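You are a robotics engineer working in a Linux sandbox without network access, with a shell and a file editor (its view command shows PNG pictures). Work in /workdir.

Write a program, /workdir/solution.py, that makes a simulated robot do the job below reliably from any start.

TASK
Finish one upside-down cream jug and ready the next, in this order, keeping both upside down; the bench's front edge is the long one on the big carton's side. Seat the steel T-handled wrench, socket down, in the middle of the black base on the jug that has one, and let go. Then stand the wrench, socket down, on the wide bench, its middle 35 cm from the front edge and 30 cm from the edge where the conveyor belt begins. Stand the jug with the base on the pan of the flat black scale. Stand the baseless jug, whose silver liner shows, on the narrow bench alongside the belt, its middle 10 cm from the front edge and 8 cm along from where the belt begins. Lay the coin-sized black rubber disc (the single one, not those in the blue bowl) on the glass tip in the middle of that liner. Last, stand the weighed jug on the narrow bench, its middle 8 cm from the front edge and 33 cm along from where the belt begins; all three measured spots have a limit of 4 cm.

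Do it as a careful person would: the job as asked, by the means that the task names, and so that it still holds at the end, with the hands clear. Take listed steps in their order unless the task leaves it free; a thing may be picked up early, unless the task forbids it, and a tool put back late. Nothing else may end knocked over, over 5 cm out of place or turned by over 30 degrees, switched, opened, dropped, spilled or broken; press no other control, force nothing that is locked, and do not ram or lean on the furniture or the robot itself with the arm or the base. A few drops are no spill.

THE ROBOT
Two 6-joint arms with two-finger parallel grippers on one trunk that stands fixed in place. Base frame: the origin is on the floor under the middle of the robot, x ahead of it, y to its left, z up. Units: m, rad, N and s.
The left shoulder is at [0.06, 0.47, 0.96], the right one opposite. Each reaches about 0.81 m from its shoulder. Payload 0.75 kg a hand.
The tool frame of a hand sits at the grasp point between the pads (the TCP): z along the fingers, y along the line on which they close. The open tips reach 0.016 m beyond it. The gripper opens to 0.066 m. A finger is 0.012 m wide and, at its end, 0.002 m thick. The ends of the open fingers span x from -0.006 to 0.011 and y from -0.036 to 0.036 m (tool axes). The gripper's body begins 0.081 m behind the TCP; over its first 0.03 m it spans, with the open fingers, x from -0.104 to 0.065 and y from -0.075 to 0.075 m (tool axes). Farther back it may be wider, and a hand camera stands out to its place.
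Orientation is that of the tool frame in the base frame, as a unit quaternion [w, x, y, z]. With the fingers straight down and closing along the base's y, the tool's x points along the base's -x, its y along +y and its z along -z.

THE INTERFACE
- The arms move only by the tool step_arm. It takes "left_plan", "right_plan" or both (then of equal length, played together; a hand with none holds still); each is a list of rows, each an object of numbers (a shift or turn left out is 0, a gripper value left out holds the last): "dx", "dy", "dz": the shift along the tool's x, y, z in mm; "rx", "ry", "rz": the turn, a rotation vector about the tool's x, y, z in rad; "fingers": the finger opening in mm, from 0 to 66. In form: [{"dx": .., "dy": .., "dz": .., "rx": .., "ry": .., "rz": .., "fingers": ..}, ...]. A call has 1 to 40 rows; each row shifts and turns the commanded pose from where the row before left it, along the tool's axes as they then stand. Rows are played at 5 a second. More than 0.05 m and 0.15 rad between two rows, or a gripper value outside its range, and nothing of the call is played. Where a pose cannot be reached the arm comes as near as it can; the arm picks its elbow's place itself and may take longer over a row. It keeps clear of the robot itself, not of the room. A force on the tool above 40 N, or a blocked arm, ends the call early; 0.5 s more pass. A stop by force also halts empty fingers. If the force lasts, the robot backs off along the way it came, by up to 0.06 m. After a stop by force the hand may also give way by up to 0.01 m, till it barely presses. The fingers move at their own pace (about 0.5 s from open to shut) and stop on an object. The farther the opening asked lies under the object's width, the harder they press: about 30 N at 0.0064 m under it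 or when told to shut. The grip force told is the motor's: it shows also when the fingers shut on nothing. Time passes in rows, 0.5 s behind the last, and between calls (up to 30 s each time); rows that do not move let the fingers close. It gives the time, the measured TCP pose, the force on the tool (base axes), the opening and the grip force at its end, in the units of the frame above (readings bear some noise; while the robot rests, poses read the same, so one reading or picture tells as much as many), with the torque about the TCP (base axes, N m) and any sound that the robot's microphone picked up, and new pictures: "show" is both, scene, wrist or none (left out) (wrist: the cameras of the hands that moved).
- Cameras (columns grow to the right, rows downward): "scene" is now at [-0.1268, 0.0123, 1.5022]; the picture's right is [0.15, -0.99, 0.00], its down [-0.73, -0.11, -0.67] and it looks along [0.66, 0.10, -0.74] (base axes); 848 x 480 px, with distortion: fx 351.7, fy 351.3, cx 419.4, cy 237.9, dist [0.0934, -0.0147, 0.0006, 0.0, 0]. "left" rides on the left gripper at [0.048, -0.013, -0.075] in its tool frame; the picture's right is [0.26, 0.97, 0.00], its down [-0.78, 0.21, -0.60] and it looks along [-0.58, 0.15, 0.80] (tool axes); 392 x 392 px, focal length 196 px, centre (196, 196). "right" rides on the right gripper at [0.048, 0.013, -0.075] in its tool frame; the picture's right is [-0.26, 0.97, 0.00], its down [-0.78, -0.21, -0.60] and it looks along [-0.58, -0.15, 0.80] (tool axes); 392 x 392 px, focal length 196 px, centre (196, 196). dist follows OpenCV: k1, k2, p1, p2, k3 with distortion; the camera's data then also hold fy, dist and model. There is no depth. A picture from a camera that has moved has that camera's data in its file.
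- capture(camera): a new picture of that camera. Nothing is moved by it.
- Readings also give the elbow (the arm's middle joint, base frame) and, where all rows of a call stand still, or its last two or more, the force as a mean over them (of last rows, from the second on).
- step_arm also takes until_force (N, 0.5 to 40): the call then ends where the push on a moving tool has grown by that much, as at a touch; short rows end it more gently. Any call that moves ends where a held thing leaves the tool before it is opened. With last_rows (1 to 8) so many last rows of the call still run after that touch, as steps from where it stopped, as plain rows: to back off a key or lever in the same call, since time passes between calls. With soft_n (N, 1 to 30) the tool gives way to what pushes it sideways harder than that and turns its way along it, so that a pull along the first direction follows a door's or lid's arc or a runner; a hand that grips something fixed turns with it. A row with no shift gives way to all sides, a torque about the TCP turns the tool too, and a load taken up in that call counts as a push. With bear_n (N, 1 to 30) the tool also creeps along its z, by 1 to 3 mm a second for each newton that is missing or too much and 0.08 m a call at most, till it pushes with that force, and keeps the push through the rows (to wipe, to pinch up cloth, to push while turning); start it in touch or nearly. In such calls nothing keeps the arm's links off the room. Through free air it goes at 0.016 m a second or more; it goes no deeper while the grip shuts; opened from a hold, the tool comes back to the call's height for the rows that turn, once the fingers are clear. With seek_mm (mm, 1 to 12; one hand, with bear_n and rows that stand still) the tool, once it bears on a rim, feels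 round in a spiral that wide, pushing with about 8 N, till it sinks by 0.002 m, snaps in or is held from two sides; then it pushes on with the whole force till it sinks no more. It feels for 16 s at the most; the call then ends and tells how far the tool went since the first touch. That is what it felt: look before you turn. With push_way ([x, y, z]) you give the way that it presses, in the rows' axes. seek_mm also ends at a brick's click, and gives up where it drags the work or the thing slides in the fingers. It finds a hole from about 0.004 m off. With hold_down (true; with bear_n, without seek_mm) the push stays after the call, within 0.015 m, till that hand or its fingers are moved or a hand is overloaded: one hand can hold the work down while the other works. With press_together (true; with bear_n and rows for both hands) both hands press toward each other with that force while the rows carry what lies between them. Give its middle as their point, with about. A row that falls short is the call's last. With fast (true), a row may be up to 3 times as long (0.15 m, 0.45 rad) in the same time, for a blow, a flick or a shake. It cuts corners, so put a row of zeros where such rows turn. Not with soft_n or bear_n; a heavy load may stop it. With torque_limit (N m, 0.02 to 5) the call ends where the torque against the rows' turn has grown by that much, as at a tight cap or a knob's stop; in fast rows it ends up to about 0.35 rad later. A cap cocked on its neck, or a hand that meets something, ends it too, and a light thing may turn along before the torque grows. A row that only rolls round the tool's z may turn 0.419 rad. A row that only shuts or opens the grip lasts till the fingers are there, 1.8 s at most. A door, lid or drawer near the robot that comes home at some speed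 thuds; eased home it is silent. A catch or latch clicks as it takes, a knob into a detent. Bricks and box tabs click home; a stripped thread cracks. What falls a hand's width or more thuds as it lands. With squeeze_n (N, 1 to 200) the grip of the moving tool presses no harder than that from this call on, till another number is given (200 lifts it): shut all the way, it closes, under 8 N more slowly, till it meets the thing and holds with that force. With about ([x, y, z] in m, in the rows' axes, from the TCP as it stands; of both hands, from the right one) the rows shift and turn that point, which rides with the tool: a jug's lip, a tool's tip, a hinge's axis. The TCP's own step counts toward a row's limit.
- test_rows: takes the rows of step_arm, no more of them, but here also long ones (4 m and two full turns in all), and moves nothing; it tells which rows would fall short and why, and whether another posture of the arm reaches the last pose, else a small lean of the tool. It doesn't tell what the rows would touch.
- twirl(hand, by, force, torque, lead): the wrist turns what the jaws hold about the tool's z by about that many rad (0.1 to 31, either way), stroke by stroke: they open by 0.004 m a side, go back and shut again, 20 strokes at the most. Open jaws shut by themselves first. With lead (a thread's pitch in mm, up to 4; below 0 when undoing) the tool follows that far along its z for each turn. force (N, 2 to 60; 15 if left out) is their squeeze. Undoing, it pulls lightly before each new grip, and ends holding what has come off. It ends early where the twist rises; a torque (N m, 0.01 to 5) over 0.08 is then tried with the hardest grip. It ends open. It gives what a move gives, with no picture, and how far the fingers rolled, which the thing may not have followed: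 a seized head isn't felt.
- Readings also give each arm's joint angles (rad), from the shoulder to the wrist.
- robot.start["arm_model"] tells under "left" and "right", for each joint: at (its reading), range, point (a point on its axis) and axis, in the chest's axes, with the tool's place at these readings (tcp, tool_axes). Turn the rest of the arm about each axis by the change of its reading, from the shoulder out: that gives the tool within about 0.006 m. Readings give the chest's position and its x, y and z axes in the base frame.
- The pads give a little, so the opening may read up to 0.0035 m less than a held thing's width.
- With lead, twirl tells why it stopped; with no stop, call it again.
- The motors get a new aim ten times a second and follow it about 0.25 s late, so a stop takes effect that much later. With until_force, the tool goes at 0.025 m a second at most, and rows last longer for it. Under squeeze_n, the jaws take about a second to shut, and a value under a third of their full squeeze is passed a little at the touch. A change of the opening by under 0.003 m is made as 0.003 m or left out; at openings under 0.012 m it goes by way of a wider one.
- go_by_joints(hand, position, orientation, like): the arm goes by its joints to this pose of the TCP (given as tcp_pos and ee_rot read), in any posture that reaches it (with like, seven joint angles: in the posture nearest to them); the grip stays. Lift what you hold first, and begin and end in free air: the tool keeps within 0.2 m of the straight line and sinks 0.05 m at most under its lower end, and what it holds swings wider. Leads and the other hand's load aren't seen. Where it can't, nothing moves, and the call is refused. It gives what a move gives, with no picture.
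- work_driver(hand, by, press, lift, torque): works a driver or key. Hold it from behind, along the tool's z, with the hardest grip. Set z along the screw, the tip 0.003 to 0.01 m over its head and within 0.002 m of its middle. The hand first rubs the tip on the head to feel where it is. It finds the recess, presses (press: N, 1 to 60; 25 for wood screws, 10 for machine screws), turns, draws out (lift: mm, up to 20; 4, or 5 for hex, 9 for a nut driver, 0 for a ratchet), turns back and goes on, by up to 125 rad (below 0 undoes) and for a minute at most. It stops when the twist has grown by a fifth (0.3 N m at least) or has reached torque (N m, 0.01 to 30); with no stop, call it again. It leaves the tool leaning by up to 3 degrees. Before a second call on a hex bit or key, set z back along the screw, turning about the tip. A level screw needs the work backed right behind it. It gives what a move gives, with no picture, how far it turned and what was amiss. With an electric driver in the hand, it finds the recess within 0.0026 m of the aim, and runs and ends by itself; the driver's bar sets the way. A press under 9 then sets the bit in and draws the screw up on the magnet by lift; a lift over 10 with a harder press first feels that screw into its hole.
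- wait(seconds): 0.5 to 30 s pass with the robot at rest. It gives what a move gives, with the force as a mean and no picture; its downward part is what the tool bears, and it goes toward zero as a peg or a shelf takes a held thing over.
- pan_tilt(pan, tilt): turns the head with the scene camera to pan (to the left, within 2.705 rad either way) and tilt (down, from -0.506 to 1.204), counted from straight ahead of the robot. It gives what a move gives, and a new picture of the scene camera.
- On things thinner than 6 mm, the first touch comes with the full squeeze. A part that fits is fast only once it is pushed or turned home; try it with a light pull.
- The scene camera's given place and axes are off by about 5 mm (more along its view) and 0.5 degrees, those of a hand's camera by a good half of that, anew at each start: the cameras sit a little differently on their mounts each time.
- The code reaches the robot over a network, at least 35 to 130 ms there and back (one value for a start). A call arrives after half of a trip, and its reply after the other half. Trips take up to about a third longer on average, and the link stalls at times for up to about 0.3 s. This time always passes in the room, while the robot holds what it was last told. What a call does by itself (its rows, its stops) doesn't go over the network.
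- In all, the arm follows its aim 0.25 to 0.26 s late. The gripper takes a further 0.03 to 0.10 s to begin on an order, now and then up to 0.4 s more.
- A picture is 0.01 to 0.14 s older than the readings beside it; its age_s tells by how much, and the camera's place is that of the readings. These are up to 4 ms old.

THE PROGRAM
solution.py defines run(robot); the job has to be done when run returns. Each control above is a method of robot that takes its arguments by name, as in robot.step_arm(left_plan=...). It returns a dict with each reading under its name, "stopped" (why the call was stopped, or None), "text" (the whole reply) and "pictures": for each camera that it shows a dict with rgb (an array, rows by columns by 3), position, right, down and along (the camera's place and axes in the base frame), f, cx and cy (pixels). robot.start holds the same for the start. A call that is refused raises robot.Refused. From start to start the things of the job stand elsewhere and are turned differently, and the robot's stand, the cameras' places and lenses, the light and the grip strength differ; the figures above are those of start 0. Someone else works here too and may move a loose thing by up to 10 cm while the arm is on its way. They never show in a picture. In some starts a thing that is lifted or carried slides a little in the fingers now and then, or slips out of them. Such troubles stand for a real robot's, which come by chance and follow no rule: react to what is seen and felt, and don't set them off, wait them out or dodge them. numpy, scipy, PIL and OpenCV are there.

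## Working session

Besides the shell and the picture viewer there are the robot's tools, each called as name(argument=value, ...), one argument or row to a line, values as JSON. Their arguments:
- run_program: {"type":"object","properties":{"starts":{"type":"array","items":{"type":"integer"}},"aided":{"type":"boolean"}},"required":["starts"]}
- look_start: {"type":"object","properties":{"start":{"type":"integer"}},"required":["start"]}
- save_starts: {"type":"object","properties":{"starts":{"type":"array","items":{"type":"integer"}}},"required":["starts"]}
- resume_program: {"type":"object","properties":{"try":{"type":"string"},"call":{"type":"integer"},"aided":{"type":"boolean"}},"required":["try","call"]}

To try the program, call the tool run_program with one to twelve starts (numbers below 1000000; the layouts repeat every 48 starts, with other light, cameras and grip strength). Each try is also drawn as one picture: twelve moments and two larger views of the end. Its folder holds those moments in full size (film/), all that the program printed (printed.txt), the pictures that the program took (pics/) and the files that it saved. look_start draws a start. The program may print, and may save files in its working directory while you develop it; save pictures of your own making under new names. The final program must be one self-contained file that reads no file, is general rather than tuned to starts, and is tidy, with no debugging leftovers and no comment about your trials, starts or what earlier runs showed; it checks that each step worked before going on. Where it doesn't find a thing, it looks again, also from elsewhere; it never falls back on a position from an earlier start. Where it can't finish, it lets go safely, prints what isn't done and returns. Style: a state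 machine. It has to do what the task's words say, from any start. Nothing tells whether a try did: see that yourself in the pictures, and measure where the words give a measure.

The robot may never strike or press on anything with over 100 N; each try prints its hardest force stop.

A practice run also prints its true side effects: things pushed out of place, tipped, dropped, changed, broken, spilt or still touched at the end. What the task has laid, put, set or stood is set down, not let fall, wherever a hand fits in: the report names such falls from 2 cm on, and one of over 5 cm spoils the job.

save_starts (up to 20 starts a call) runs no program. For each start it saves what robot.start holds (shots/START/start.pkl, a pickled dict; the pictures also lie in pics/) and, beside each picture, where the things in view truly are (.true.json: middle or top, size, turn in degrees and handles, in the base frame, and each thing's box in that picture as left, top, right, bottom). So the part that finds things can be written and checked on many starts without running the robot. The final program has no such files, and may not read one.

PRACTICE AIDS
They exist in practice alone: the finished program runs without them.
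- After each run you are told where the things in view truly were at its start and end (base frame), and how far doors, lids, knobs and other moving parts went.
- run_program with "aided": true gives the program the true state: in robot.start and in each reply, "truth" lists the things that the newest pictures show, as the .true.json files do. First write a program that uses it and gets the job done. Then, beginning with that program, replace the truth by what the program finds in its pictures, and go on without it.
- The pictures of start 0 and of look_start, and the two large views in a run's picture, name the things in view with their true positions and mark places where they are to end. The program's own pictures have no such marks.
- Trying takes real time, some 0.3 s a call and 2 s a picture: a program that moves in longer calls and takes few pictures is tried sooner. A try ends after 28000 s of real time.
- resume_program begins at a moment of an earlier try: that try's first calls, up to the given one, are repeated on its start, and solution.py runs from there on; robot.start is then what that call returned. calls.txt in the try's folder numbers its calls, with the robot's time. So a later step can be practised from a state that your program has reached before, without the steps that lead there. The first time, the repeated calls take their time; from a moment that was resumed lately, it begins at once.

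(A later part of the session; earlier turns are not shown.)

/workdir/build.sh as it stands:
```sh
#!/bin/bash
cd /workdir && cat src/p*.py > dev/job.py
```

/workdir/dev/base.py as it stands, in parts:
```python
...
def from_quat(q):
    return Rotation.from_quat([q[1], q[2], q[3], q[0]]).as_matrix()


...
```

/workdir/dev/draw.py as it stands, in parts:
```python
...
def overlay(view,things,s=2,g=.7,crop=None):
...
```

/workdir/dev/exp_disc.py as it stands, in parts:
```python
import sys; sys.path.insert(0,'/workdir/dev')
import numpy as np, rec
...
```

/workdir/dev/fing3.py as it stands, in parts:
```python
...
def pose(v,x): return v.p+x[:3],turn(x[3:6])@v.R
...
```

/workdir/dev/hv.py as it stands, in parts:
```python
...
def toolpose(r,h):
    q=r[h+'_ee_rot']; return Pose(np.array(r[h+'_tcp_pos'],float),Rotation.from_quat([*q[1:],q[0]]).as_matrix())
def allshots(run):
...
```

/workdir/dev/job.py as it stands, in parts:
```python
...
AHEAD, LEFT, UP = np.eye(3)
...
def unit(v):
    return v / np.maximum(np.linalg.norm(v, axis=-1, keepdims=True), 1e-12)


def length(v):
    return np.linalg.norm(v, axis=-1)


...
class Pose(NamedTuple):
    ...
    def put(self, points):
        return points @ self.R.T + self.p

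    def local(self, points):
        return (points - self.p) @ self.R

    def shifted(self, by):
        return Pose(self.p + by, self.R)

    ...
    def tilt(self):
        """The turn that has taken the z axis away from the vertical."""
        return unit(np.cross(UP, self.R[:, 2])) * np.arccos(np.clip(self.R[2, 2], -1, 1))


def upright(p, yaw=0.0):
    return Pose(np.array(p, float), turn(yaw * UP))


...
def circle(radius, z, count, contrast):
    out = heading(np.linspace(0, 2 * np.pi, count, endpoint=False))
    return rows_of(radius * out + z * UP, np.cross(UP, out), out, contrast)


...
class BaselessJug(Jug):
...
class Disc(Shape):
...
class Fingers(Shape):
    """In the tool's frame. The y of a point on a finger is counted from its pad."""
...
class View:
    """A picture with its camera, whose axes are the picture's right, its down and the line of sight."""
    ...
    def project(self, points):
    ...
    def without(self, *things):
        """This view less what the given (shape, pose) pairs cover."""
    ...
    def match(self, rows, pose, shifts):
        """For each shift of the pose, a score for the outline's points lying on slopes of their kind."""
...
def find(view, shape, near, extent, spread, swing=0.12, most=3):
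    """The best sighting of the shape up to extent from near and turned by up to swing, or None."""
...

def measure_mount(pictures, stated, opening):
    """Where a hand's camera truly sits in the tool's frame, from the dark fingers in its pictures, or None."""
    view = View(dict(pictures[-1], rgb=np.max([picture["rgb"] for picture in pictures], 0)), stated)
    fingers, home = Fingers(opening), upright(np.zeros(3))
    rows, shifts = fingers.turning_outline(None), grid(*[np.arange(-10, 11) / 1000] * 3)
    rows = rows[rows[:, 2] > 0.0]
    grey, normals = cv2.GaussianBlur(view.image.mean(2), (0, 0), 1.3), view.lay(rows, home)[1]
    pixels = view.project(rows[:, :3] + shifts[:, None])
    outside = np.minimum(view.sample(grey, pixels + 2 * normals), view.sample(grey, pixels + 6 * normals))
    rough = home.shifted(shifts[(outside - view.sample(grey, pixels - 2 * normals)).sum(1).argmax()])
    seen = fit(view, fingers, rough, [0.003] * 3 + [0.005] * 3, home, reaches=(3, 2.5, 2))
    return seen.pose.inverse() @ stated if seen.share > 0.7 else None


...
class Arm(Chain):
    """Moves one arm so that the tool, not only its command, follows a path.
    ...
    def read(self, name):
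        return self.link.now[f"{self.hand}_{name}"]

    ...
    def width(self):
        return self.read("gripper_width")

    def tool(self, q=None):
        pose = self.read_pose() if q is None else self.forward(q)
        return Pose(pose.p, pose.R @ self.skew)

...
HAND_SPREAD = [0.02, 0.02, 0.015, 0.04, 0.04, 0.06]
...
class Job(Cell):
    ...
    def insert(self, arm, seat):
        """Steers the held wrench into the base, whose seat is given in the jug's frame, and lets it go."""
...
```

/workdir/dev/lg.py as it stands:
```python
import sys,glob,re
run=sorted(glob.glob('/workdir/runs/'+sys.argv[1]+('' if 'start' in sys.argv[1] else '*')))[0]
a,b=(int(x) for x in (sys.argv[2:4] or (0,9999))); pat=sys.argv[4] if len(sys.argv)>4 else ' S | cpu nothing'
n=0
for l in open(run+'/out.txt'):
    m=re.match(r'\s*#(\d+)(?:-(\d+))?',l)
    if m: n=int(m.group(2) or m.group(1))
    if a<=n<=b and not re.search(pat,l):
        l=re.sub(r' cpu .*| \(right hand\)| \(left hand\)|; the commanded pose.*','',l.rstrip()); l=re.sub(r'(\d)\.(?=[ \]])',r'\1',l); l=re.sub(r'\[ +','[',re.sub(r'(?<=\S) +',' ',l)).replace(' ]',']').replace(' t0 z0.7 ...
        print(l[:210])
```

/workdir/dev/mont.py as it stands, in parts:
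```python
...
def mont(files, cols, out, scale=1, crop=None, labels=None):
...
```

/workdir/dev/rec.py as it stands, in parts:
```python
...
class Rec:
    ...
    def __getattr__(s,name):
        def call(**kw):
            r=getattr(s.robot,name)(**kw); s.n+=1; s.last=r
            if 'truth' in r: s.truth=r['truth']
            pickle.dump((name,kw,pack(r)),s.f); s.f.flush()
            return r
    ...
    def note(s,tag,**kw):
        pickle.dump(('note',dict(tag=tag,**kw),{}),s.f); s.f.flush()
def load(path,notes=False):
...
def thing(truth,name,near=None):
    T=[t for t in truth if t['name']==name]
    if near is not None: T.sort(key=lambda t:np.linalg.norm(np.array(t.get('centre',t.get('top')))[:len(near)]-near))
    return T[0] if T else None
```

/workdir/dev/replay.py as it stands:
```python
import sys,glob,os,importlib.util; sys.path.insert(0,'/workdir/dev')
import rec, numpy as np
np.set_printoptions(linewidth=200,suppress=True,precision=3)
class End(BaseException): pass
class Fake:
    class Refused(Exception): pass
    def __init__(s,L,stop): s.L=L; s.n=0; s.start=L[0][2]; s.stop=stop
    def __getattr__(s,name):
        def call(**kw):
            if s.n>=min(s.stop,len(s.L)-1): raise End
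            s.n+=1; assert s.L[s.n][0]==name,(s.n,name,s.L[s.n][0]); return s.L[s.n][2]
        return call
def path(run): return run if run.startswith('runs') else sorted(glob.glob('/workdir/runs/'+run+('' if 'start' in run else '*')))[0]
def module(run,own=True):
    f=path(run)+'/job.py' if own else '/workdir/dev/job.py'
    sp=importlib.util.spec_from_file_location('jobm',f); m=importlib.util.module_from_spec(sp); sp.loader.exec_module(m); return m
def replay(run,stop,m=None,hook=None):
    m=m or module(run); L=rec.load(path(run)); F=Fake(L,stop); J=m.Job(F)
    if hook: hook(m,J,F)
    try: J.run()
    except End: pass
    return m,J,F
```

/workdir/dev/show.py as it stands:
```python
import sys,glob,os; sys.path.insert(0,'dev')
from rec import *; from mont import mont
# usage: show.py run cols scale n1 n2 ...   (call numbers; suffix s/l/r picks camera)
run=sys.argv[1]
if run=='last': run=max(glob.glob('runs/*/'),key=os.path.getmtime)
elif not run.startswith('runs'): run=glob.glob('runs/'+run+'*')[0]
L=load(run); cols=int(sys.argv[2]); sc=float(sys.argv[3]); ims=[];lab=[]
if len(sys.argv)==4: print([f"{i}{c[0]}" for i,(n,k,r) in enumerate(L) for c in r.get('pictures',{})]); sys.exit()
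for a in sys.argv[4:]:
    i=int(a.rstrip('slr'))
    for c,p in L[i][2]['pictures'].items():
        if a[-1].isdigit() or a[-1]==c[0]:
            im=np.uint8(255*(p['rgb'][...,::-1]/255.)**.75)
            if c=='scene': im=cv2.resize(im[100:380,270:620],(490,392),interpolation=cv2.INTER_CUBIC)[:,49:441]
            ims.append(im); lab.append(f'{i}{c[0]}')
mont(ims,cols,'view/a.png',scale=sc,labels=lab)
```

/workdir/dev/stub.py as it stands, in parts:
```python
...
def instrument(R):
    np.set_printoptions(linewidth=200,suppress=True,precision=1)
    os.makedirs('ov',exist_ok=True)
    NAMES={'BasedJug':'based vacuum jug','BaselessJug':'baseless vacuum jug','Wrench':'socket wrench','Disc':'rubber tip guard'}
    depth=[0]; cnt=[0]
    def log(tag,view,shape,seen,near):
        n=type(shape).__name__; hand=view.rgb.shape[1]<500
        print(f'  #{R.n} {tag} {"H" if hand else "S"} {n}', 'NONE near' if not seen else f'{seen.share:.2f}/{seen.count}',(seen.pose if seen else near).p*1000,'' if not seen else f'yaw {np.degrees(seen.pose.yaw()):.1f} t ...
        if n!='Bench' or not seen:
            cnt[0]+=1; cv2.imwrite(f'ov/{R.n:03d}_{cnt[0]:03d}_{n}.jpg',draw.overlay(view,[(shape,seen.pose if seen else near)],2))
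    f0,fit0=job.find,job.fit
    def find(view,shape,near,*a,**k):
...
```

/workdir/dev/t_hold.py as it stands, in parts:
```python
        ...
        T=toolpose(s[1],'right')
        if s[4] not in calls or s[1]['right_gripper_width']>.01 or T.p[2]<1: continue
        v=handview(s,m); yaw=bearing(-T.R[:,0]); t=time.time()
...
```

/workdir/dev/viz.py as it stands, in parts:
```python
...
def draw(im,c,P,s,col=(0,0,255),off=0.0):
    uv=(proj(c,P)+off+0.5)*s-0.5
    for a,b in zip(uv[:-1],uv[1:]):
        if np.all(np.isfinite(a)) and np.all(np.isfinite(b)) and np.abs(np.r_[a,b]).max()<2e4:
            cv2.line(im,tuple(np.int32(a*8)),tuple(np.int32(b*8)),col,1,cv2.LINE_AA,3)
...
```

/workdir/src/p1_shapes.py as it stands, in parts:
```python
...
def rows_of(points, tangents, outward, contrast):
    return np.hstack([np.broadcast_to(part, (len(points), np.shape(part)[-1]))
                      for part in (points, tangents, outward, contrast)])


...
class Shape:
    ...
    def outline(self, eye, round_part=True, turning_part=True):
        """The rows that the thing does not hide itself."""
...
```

```bash
cd /workdir && python3 dev/lg.py 017_start4 185 290 | cut -c1-190 | head -60; python3 dev/show.py 017_start4 1 1 | tail -c 700
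```

```text
  #183-190 touch_down True lag [2.7 1 -21.9] F [19.0, 12.2, 0.1]
#193 weigh_jug t=374.1 socket w [658 359 756] y-98; based va [567 -158 859] y73 t0 z0.738; baseless [454 110 841] y180; rubber t [380 -210 724] y-90 t0 z0.72
#195 stand_baseless t=379.6 socket w [658 359 756] y-98; based va [567 -158 859] y73 t0 z0.738; baseless [454 110 841] y180; rubber t [380 -210 724] y-90 t0 z0.72
  #196-196 choose left z [0.27, -0.11, -0.96] p [500 173.8 948.4] q [35.3 24 79.9 -4.3 57.9 17.7] dyaw 0 q [52.5 36 59.8 -9.5 68 35.5]
  #198 find H BaselessJug 0.90/84 [456.3 106.5 726.5] yaw 173.2 tilt [-0 1.7] d [-28 -29.5 3.6]
  #200 find H BaselessJug 0.78/68 [473.6 111.6 726.8] yaw 173.2 tilt [-0.2 0] d [4.9 5.7 -0.4]
  #196-204 take w 3.9 off [-3.8 1.5 7.2] skew [-1.1 -0.1 3.3] held-nominal [1.7 -0.3 -0.5]
  #206 held H BaselessJug 0.87/20 [470.4 118.9 742.8] yaw 172.9 tilt [0.8 -0.2] d [-2.3 1.8 -3.8]
  #205-206 check_load w 3.9 baseless [452 119 855] y176 t4 z0.726
  #209 held H BaselessJug 0.88/21 [398.3 -30.8 740.5] yaw -179.7 tilt [1.2 0.8] d [-3.2 1.4 -4.1]
  #208-209 check_load w 3.9 baseless [387 -36 854] y-176 t4 z0.724
  #211 held H BaselessJug 0.86/19 [401.1 -30.8 739.9] yaw -179.7 tilt [1.3 0.2] d [-3 1.3 -4.7]
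  #210-211 check_load w 3.9 baseless [388 -36 854] y-176 t4 z0.724
  #212-219 touch_down True lag [4.9 4.6 -8.2] F [13.9, -12.9, 10.1]
#222 stand_baseless t=420.2 socket w [658 359 756] y-98; based va [567 -158 859] y73 t0 z0.738; baseless [392 -38 841] y-177; rubber t [380 -210 724] y-90 t0 z0.72
#224 lay_disc t=426.6 socket w [658 359 756] y-98; based va [567 -158 859] y73 t0 z0.738; baseless [392 -38 841] y-177; rubber t [380 -210 724] y-90 t0 z0.72
  #225-225 choose right z [0.24, 0.06, -0.97] p [374.8 -218.4 739.4] q [42.8 30 120 -29.6 17.3 54.4] dyaw 14 q [53.1 29.6 67.6 -8.1 67.6 25.3]
  #227 find H Disc 1.00/32 [374.3 -197.1 717.3] yaw 0.2 tilt [0 -0] d [0.7 13.5 -11]
  #229 find H Disc 1.00/32 [374.6 -198.5 718.9] yaw 0.2 tilt [0 -0] d [0.3 -1.4 1.6]
  #225-236 take w 21.9 off [-0.6 21.3 -2.6] skew [-0.8 2.7 0.7] held-nominal [-0.3 0 -1.8]
  #237-238 check_load w 21.0 rubber t [378 -212 747] y-93 t1 z0.743
  #242 find H BaselessJug 0.75/67 [408.3 -26.9 729.5] yaw 175.9 tilt [0.4 0.1] d [-1.3 -4.4 12.1]
  #242-243 check_load w 21.0 rubber t [384 -62 1111] y-77 t1 z1.106
  #245 find H BaselessJug 0.82/91 [409.8 -29.6 726.6] yaw 175.9 tilt [0.2 0] d [0.5 -0.9 -2.8]
  #245-246 check_load w 20.9 rubber t [414 -39 999] y-77 t2 z0.994
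  #248 find H BaselessJug 0.66/67 [409.9 -29.3 725.8] yaw 175.9 tilt [0.3 -0.1] d [-0.3 0.1 -0.8]
#253 stand_weighed t=478.8 socket w [658 359 756] y-98; based va [567 -158 859] y73 t0 z0.738; baseless [392 -38 841] y-177; rubber t [411 -38 952] y-78 t25 z0.942
  #255-255 choose right z [0.4, 0.18, -0.9] p [570.6 -233.9 1001.1] q [25.1 22.5 74.8 -0.8 54.3 0.5] dyaw 0 q [19.4 -15.6 126.4 3.1 40.8 -7.3]
  #257 find H BasedJug 0.91/202 [554.1 -180.3 747] yaw 73.8 tilt [-0.2 -0.3] d [-0.3 -11.8 11.6]
  #259 find H BasedJug 0.86/209 [555.8 -183.6 744.2] yaw 73.8 tilt [-0.4 -0.1] d [3.1 -3.3 -2.6]
  #255-262 take w 23.1 off [-1.7 10.1 8.8] skew [-0.7 2.9 0.7] held-nominal [0.4 -1.7 -1.1]
  #264 held H BasedJug 0.75/80 [530.4 -209.5 758.7] yaw 73.7 tilt [-4.7 3] d [-8.5 -5.4 -2.4]
  #263-264 check_load w 22.8 based va [544 -176 870] y84 t6 z0.737
  #267 held H BasedJug 0.64/75 [369 -306.2 759.9] yaw 70.0 tilt [-3.4 -0.1] d [-2.7 -1.3 -3.4]
  #266-267 check_load w 22.7 based va [375 -270 874] y81 t2 z0.748
  #269 held H BasedJug 0.66/78 [371.4 -291.9 750.5] yaw 69.3 tilt [-0 0] d [0.4 -0 -0.1]
  #268-269 check_load w 22.7 based va [378 -262 867] y81 t1 z0.743
  #270-278 touch_down True lag [2 -0.3 9.5] F [1.3, -1.3, 12.2]
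#281 stand_weighed t=525.7 socket w [658 359 756] y-98; based va [374 -259 841] y82; baseless [392 -38 841] y-177; rubber t [411 -38 952] y-78 t25 z0.942
The job is done.
calls 283 clock 529.3
['0s', '0r', '0l', '2l', '4l', '6r', '8r', '11s', '13r', '15r', '22r', '25r', '27r', '29r', '31r', '39r', '41s', '43l', '45l', '51l', '55l', '57l', '68s', '70l', '73l', '83l', '88l', '90l', '101s', '105l', '107l', '113l', '116l', '118l', '129s', '133l', '135l', '141l', '144l', '146l', '162s', '163s', '164s', '165s', '167r', '169r', '171r', '177r', '180r', '182r', '195s', '196s', '198l', '200l', '206l', '209l', '211l', '224s', '225s', '227r', '229r', '238r', '242r', '243r', '245r', '246r', '248r', '253r', '255s', '257r', '259r', '264r', '267r', '269r', '283s']
```

```bash
cd /workdir && python3 dev/show.py 017_start4 3 1.3 229r 238r 242r 245r 248r 253r
```

```text
(no output)
```

View /workdir/view/a.png

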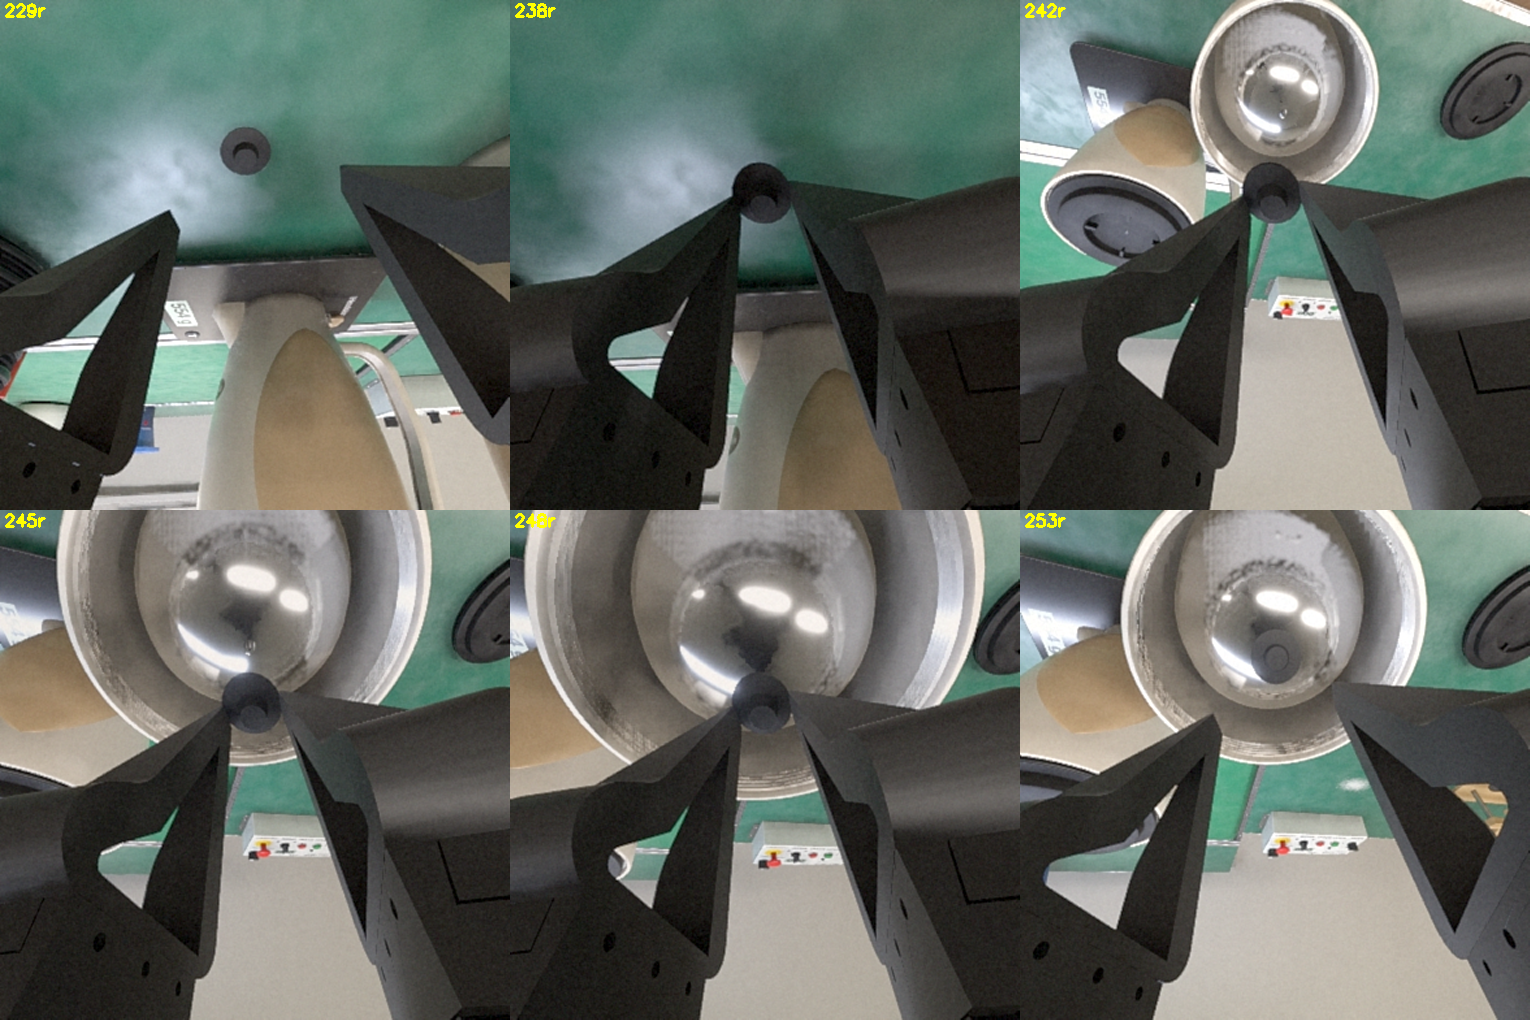

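```bash
cd /workdir && cat dev/draw.py dev/mont.py && cat > /tmp/t4.py <<'E'
import sys; sys.path.insert(0,'/workdir/dev')
from job import *; import rec, draw; from mont import mont
np.set_printoptions(linewidth=200,suppress=True,precision=1)
L=rec.load('/workdir/runs/017_start4'); ims=[]
print([t for t in L[242][2]['truth'] if 'baseless' in t['name']])
for n,h in ((198,'left'),(200,'left'),(242,'right'),(245,'right'),(248,'right'),(253,'right')):
    r=L[n][2]; v=View(r['pictures'][h]); t=rec.thing(r['truth'],'baseless vacuum jug')
    near=upright([*t['centre'][:2],.72],np.radians(t['yaw']))@upright([-.025,0,0])
    w,x,y,z=r[h+'_ee_rot']; tool=Pose(np.array(r[h+'_tcp_pos']),Rotation.from_quat([x,y,z,w]).as_matrix())
    v=v.without((Fingers(r[h+'_gripper_width']),tool))
    s=find(v,BaselessJug(),near,(.04,.04,.01),HAND_SPREAD,.12,3)
    print(n,s and (s.share,s.count,s.pose.p*1000,np.degrees(s.pose.tilt()),s.pose.local(v.pose.p)*1000))
    c=v.project(s.pose.put(.223*UP)); k=6
    im=cv2.resize(v.rgb[...,::-1],None,fx=k,fy=k,interpolation=cv2.INTER_CUBIC)
    for zz in (.223,.23):
        p=(v.project(s.pose.put(zz*UP))+.5)*k; cv2.circle(im,(int(p[0]),int(p[1])),2,(0,0,255),-1)
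    a=((c+.5)*k).astype(int); im=np.pad(im,((200,200),(200,200),(0,0)))[a[1]:a[1]+400,a[0]:a[0]+400]
    ims.append(im)
mont(ims,3,'view/a.png')
E
./build.sh; python3 /tmp/t4.py
```

```text
from job import *
def overlay(view,things,s=2,g=.7,crop=None):
    im=np.uint8(255*(view.rgb[...,::-1]/255.)**g); im=np.where(view.free[...,None]>0,im,(im*.6+[70,0,0]).astype(np.uint8))
    im=cv2.resize(im,None,fx=s,fy=s,interpolation=cv2.INTER_CUBIC)
    for shape,pose in things:
        rows=shape.outline(pose.local(view.pose.p)); px,n=view.lay(rows,pose); off,tr=view.edges(px,n,rows[:,9:],1.5)
        for u,o,t,v in zip(px,off,tr,view.sees(px)):
            if v: cv2.circle(im,tuple(np.int32((u+.5)*s*8-4)),12,(0,200,0) if t>.5 and abs(o)<.9 else (0,0,255),-1,cv2.LINE_AA,3)
    if crop is not None: im=im[int(crop[1]*s):int(crop[3]*s),int(crop[0]*s):int(crop[2]*s)]
    return np.ascontiguousarray(im)
import sys, cv2, numpy as np
def mont(files, cols, out, scale=1, crop=None, labels=None):
    ims=[]
    for i,f in enumerate(files):
        im=cv2.imread(f) if isinstance(f,str) else f
        if crop: im=im[crop[1]:crop[3],crop[0]:crop[2]]
        im=cv2.resize(im,None,fx=scale,fy=scale,interpolation=cv2.INTER_CUBIC if scale>1 else cv2.INTER_AREA)
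        if labels: cv2.putText(im,str(labels[i]),(4,16),0,0.55,(0,255,255),2)
        ims.append(im)
    h=max(i.shape[0] for i in ims); w=max(i.shape[1] for i in ims)
    rows=(len(ims)+cols-1)//cols
    M=np.zeros((rows*h,cols*w,3),np.uint8)
    for k,im in enumerate(ims):
        M[k//cols*h:k//cols*h+im.shape[0],k%cols*w:k%cols*w+im.shape[1]]=im
    cv2.imwrite(out,M)
[{'name': 'baseless vacuum jug', 'centre': [0.392, -0.038, 0.841], 'size': [0.205, 0.155, 0.242], 'yaw': -177.0, 'tilt': 0, 'foot_top_z': [0.72, 0.962], 'handles': [[0.298, -0.043, 0.827]]}]
198 (np.float64(0.851063829787234), 80, array([459.6,  91.4, 734.6]), array([-1.7,  0.6,  0. ]), array([102.1, -60.3, 478.5]))
200 (np.float64(0.5512820512820513), 43, array([473.9,  96.4, 727.7]), array([-1.8,  1.2,  0. ]), array([ 70.9, -83.6, 343.8]))
242 (np.float64(0.6153846153846154), 72, array([415.7, -23.4, 727.3]), array([ 1. , -1.1,  0. ]), array([ 89. ,  49.6, 457.8]))
245 (np.float64(0.7286821705426356), 94, array([416.7, -24.5, 723. ]), array([ 1.3, -2.2,  0. ]), array([ 56.5,  24.8, 351.3]))
248 (np.float64(0.6666666666666666), 80, array([416.8, -24.5, 722.4]), array([ 1.5, -2.5,  0. ]), array([ 57.5,  24.2, 324.8]))
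253 (np.float64(0.782608695652174), 108, array([417.4, -24.6, 724.1]), array([ 1.2, -2.5,  0. ]), array([ 68.8,  34.1, 364.8]))
```

View /workdir/view/a.png

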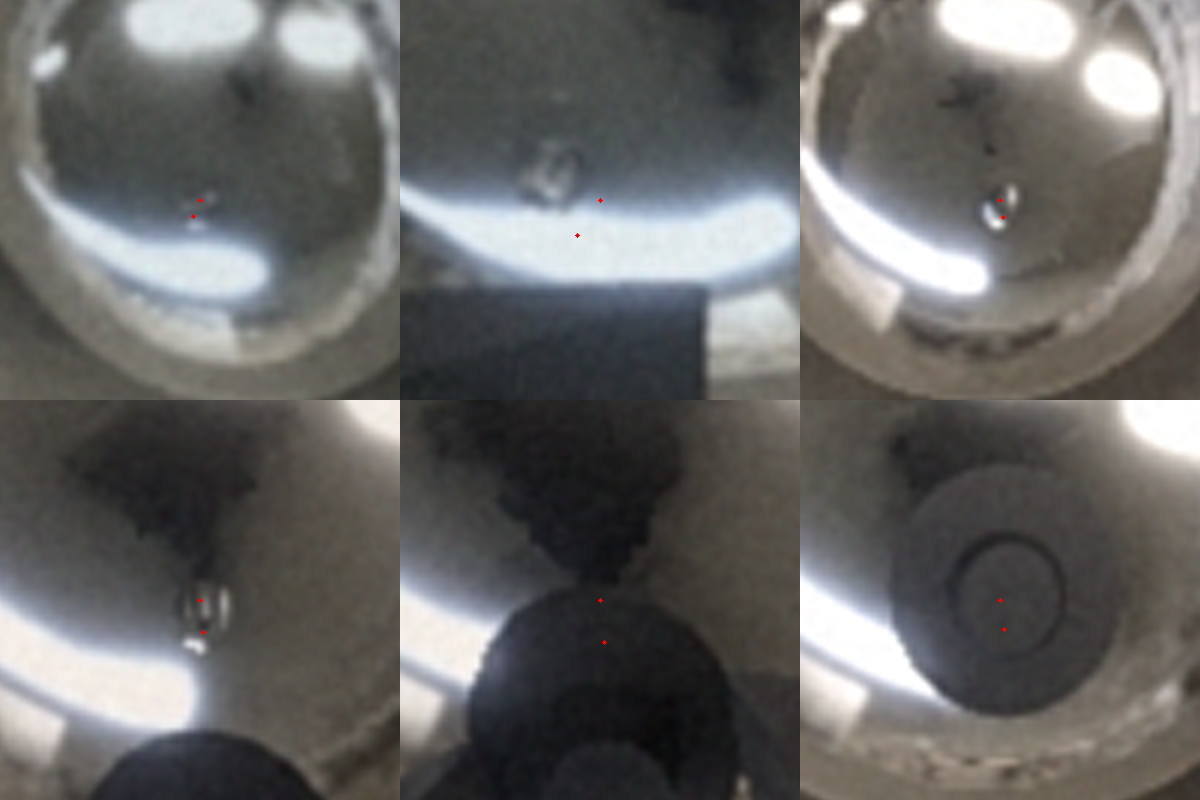

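```bash
cd /workdir && cat > /tmp/t5.py <<'E'
exec(open('/tmp/t4.py').read().split("for n,h")[0].replace("print([t","([t"))
V=[]
for n,h in ((198,'left'),(242,'right'),(245,'right'),(248,'right'),(253,'right')):
    r=L[n][2]; v=View(r['pictures'][h]); t=rec.thing(r['truth'],'baseless vacuum jug')
    near=upright([*t['centre'][:2],.72],np.radians(t['yaw']))@upright([-.025,0,0])
    w,x,y,z=r[h+'_ee_rot']; tool=Pose(np.array(r[h+'_tcp_pos']),Rotation.from_quat([x,y,z,w]).as_matrix())
    v=v.without((Fingers(r[h+'_gripper_width']),tool))
    s=find(v,BaselessJug(),near,(.04,.04,.01),HAND_SPREAD,.12,3); V.append((v,s.pose))
class Dome(Shape):
    def __init__(s,R,h): s.R,s.h=R,h
    def round_outline(s,eye):
        sc=np.array([s.R,s.R,s.h]); c=(.223-s.h)*UP; e=(eye-c)/sc; d=length(e); a=e/d
        u=unit(np.cross(a,AHEAD)); w=np.cross(a,u); t=np.linspace(0,2*np.pi,80,endpoint=False)[:,None]
        o=np.cos(t)*u+np.sin(t)*w; p=a/d+o*np.sqrt(1-1/d**2)
        r=rows_of(p*sc+c,unit(np.cross(a,o)*sc),unit(p/sc),ANY)
        return r[p[:,2]>-.0]
best=[]
for R in np.arange(.052,.068,.001):
  for h in np.arange(.02,.07,.003):
    sc=0
    for v,p in V:
        rows=Dome(R,h).outline(p.local(v.pose.p)); sc+=v.match(rows,p,np.zeros((1,3)))[0]
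    best.append((round(float(sc),1),round(R,4),round(h,4)))
best.sort(reverse=True); print(best[:6])
_,R,h=best[0]
mont([draw.overlay(v,[(Dome(R,h),p),(BaselessJug(),p)],2)[:460,40:740] for v,p in V[1:]],2,'view/a.png')
E
python3 /tmp/t5.py
```

```text
[(189.1, np.float64(0.062), np.float64(0.041)), (187.5, np.float64(0.064), np.float64(0.05)), (187.1, np.float64(0.061), np.float64(0.038)), (186.5, np.float64(0.063), np.float64(0.044)), (186.4, np.float64(0.062), np.float64(0.044)), (185.8, np.float64(0.063), np.float64(0.047))]
```

View /workdir/view/a.png

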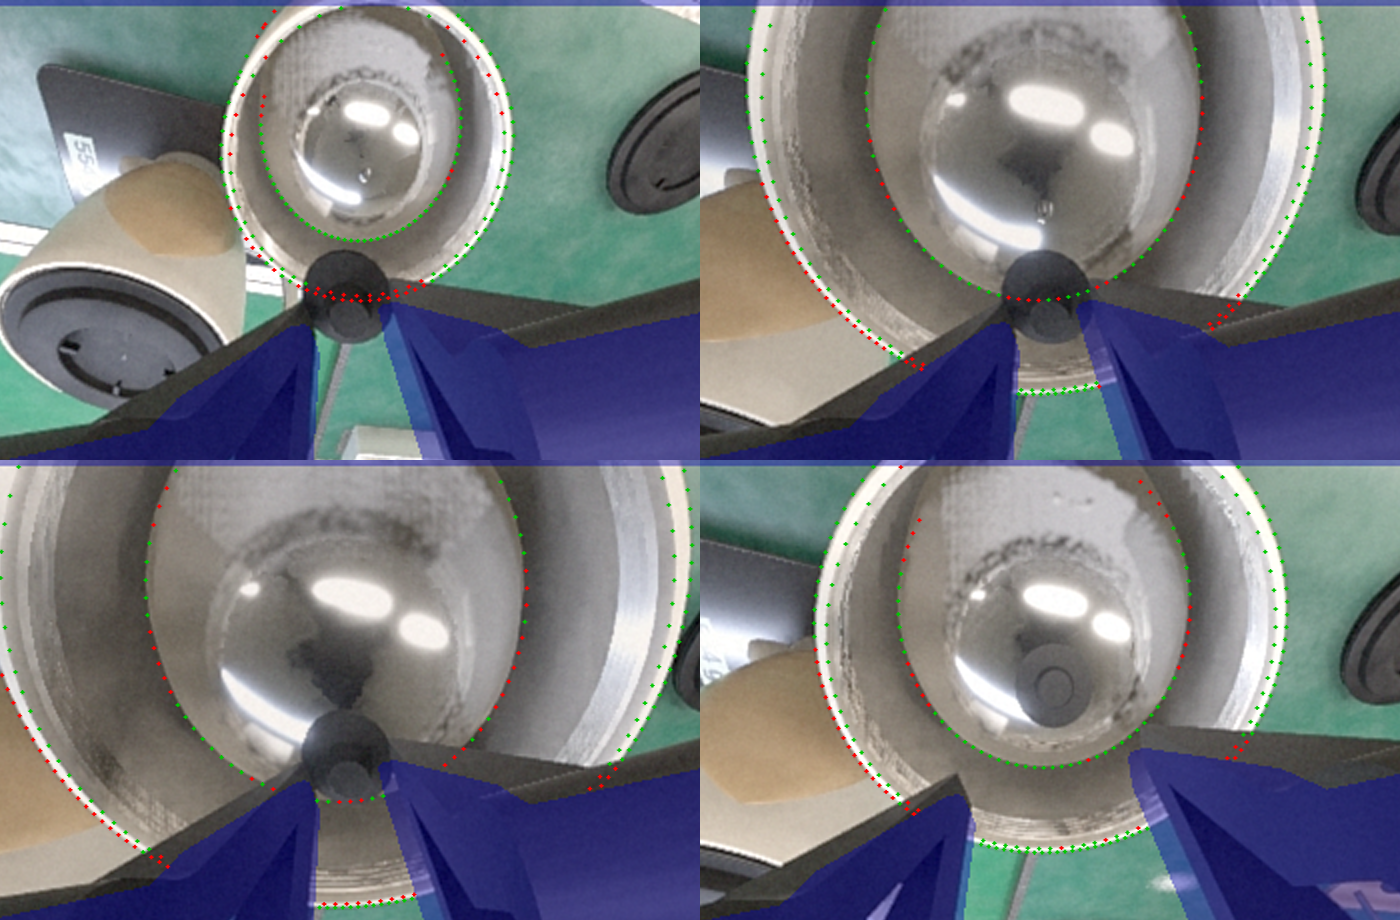

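```bash
cd /workdir && python3 - <<'E'
import re
s=open('dev/rec.py').read()
s=s.replace("""            r=getattr(s.robot,name)(**kw); s.n+=1; s.last=r
""","""            try: r=getattr(s.robot,name)(**kw)
            except s.Refused as e:
                s.note('refused',n=s.n,name=name,kw=kw,why=str(e)); print(f'  #{s.n} REFUSED {name} {e}'); raise
            s.n+=1; s.last=r
""")
open('dev/rec.py','w').write(s)
s=open('dev/replay.py').read()
s=s.replace("            s.n+=1; assert","            if name=='go_by_joints' and (s.L[s.n+1][0]!=name or np.abs(np.subtract(kw['position'],s.L[s.n+1][1]['position'])).max()>1e-6): raise s.Refused('replayed')\n            s.n+=1; assert")
open('dev/replay.py','w').write(s)
E
cat > /tmp/t6.py <<'E'
import sys,pickle; sys.path.insert(0,'/workdir/dev')
from replay import *
import io,contextlib
out=[]
for run in ('017_start4','017_start1'):
    def hook(m,J,F):
        f=m.Arm.look
        def look(a):
            v=f(a)
            if a.load and a.load.name=='disc' or 'disc' in J.things and J.things['disc'].p[2]>.9:
                out.append(dict(run=run,n=F.n,hand=a.hand,cam=tuple(v.pose),tool=tuple(a.tool()),w=a.width(),load=a.load and tuple(a.load.pose),pic=F.L[F.n][2]['pictures'][a.hand],truth=F.L[F.n][2]['truth'],jug=tuple(J.things['baseless'].shifted(a.offset))))
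            return v
        m.Arm.look=look
    with contextlib.redirect_stdout(io.StringIO()): replay(run,9999,hook=hook)
pickle.dump(out,open('/tmp/discs.pkl','wb')); print([(o['run'],o['n']) for o in out])
E
time python3 /tmp/t6.py
```

```text
[('017_start4', 238), ('017_start4', 242), ('017_start4', 243), ('017_start4', 245), ('017_start4', 246), ('017_start4', 248), ('017_start4', 253), ('017_start1', 200), ('017_start1', 204), ('017_start1', 205), ('017_start1', 207), ('017_start1', 208), ('017_start1', 210), ('017_start1', 218)]
real	1m42.800s
user	1m42.126s
sys	0m0.636s
```

```bash
cd /workdir && cat > /tmp/t7.py <<'E'
import sys,pickle; sys.path.insert(0,'/workdir/dev')
from job import *; from mont import mont
D=pickle.load(open('/tmp/discs.pkl','rb')); ims=[];lab=[]
for o in D:
    if o['n'] in (243,246,205,208): continue
    v=View(o['pic'],Pose(*o['cam'])); T=Pose(*o['tool'])
    P=T@Pose(*o['load']) if o['load'] else Pose(*o['jug'])@upright(.223*UP)
    c=v.project(P.p); k=5
    im=cv2.resize(np.uint8(255*(v.rgb[...,::-1]/255.)**.55),None,fx=k,fy=k,interpolation=cv2.INTER_CUBIC)
    for u in v.project(P.put(Disc().outline(P.local(v.pose.p))[:,:3])): cv2.circle(im,tuple(np.int32((u+.5)*k)),1,(0,0,255),-1)
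    a=((c+.5)*k).astype(int); ims.append(np.pad(im,((160,160),(160,160),(0,0)))[a[1]:a[1]+320,a[0]:a[0]+320].copy()); lab.append(o['n'])
mont(ims,5,'view/a.png',labels=lab)
E
python3 /tmp/t7.py
```

```text
(no output)
```

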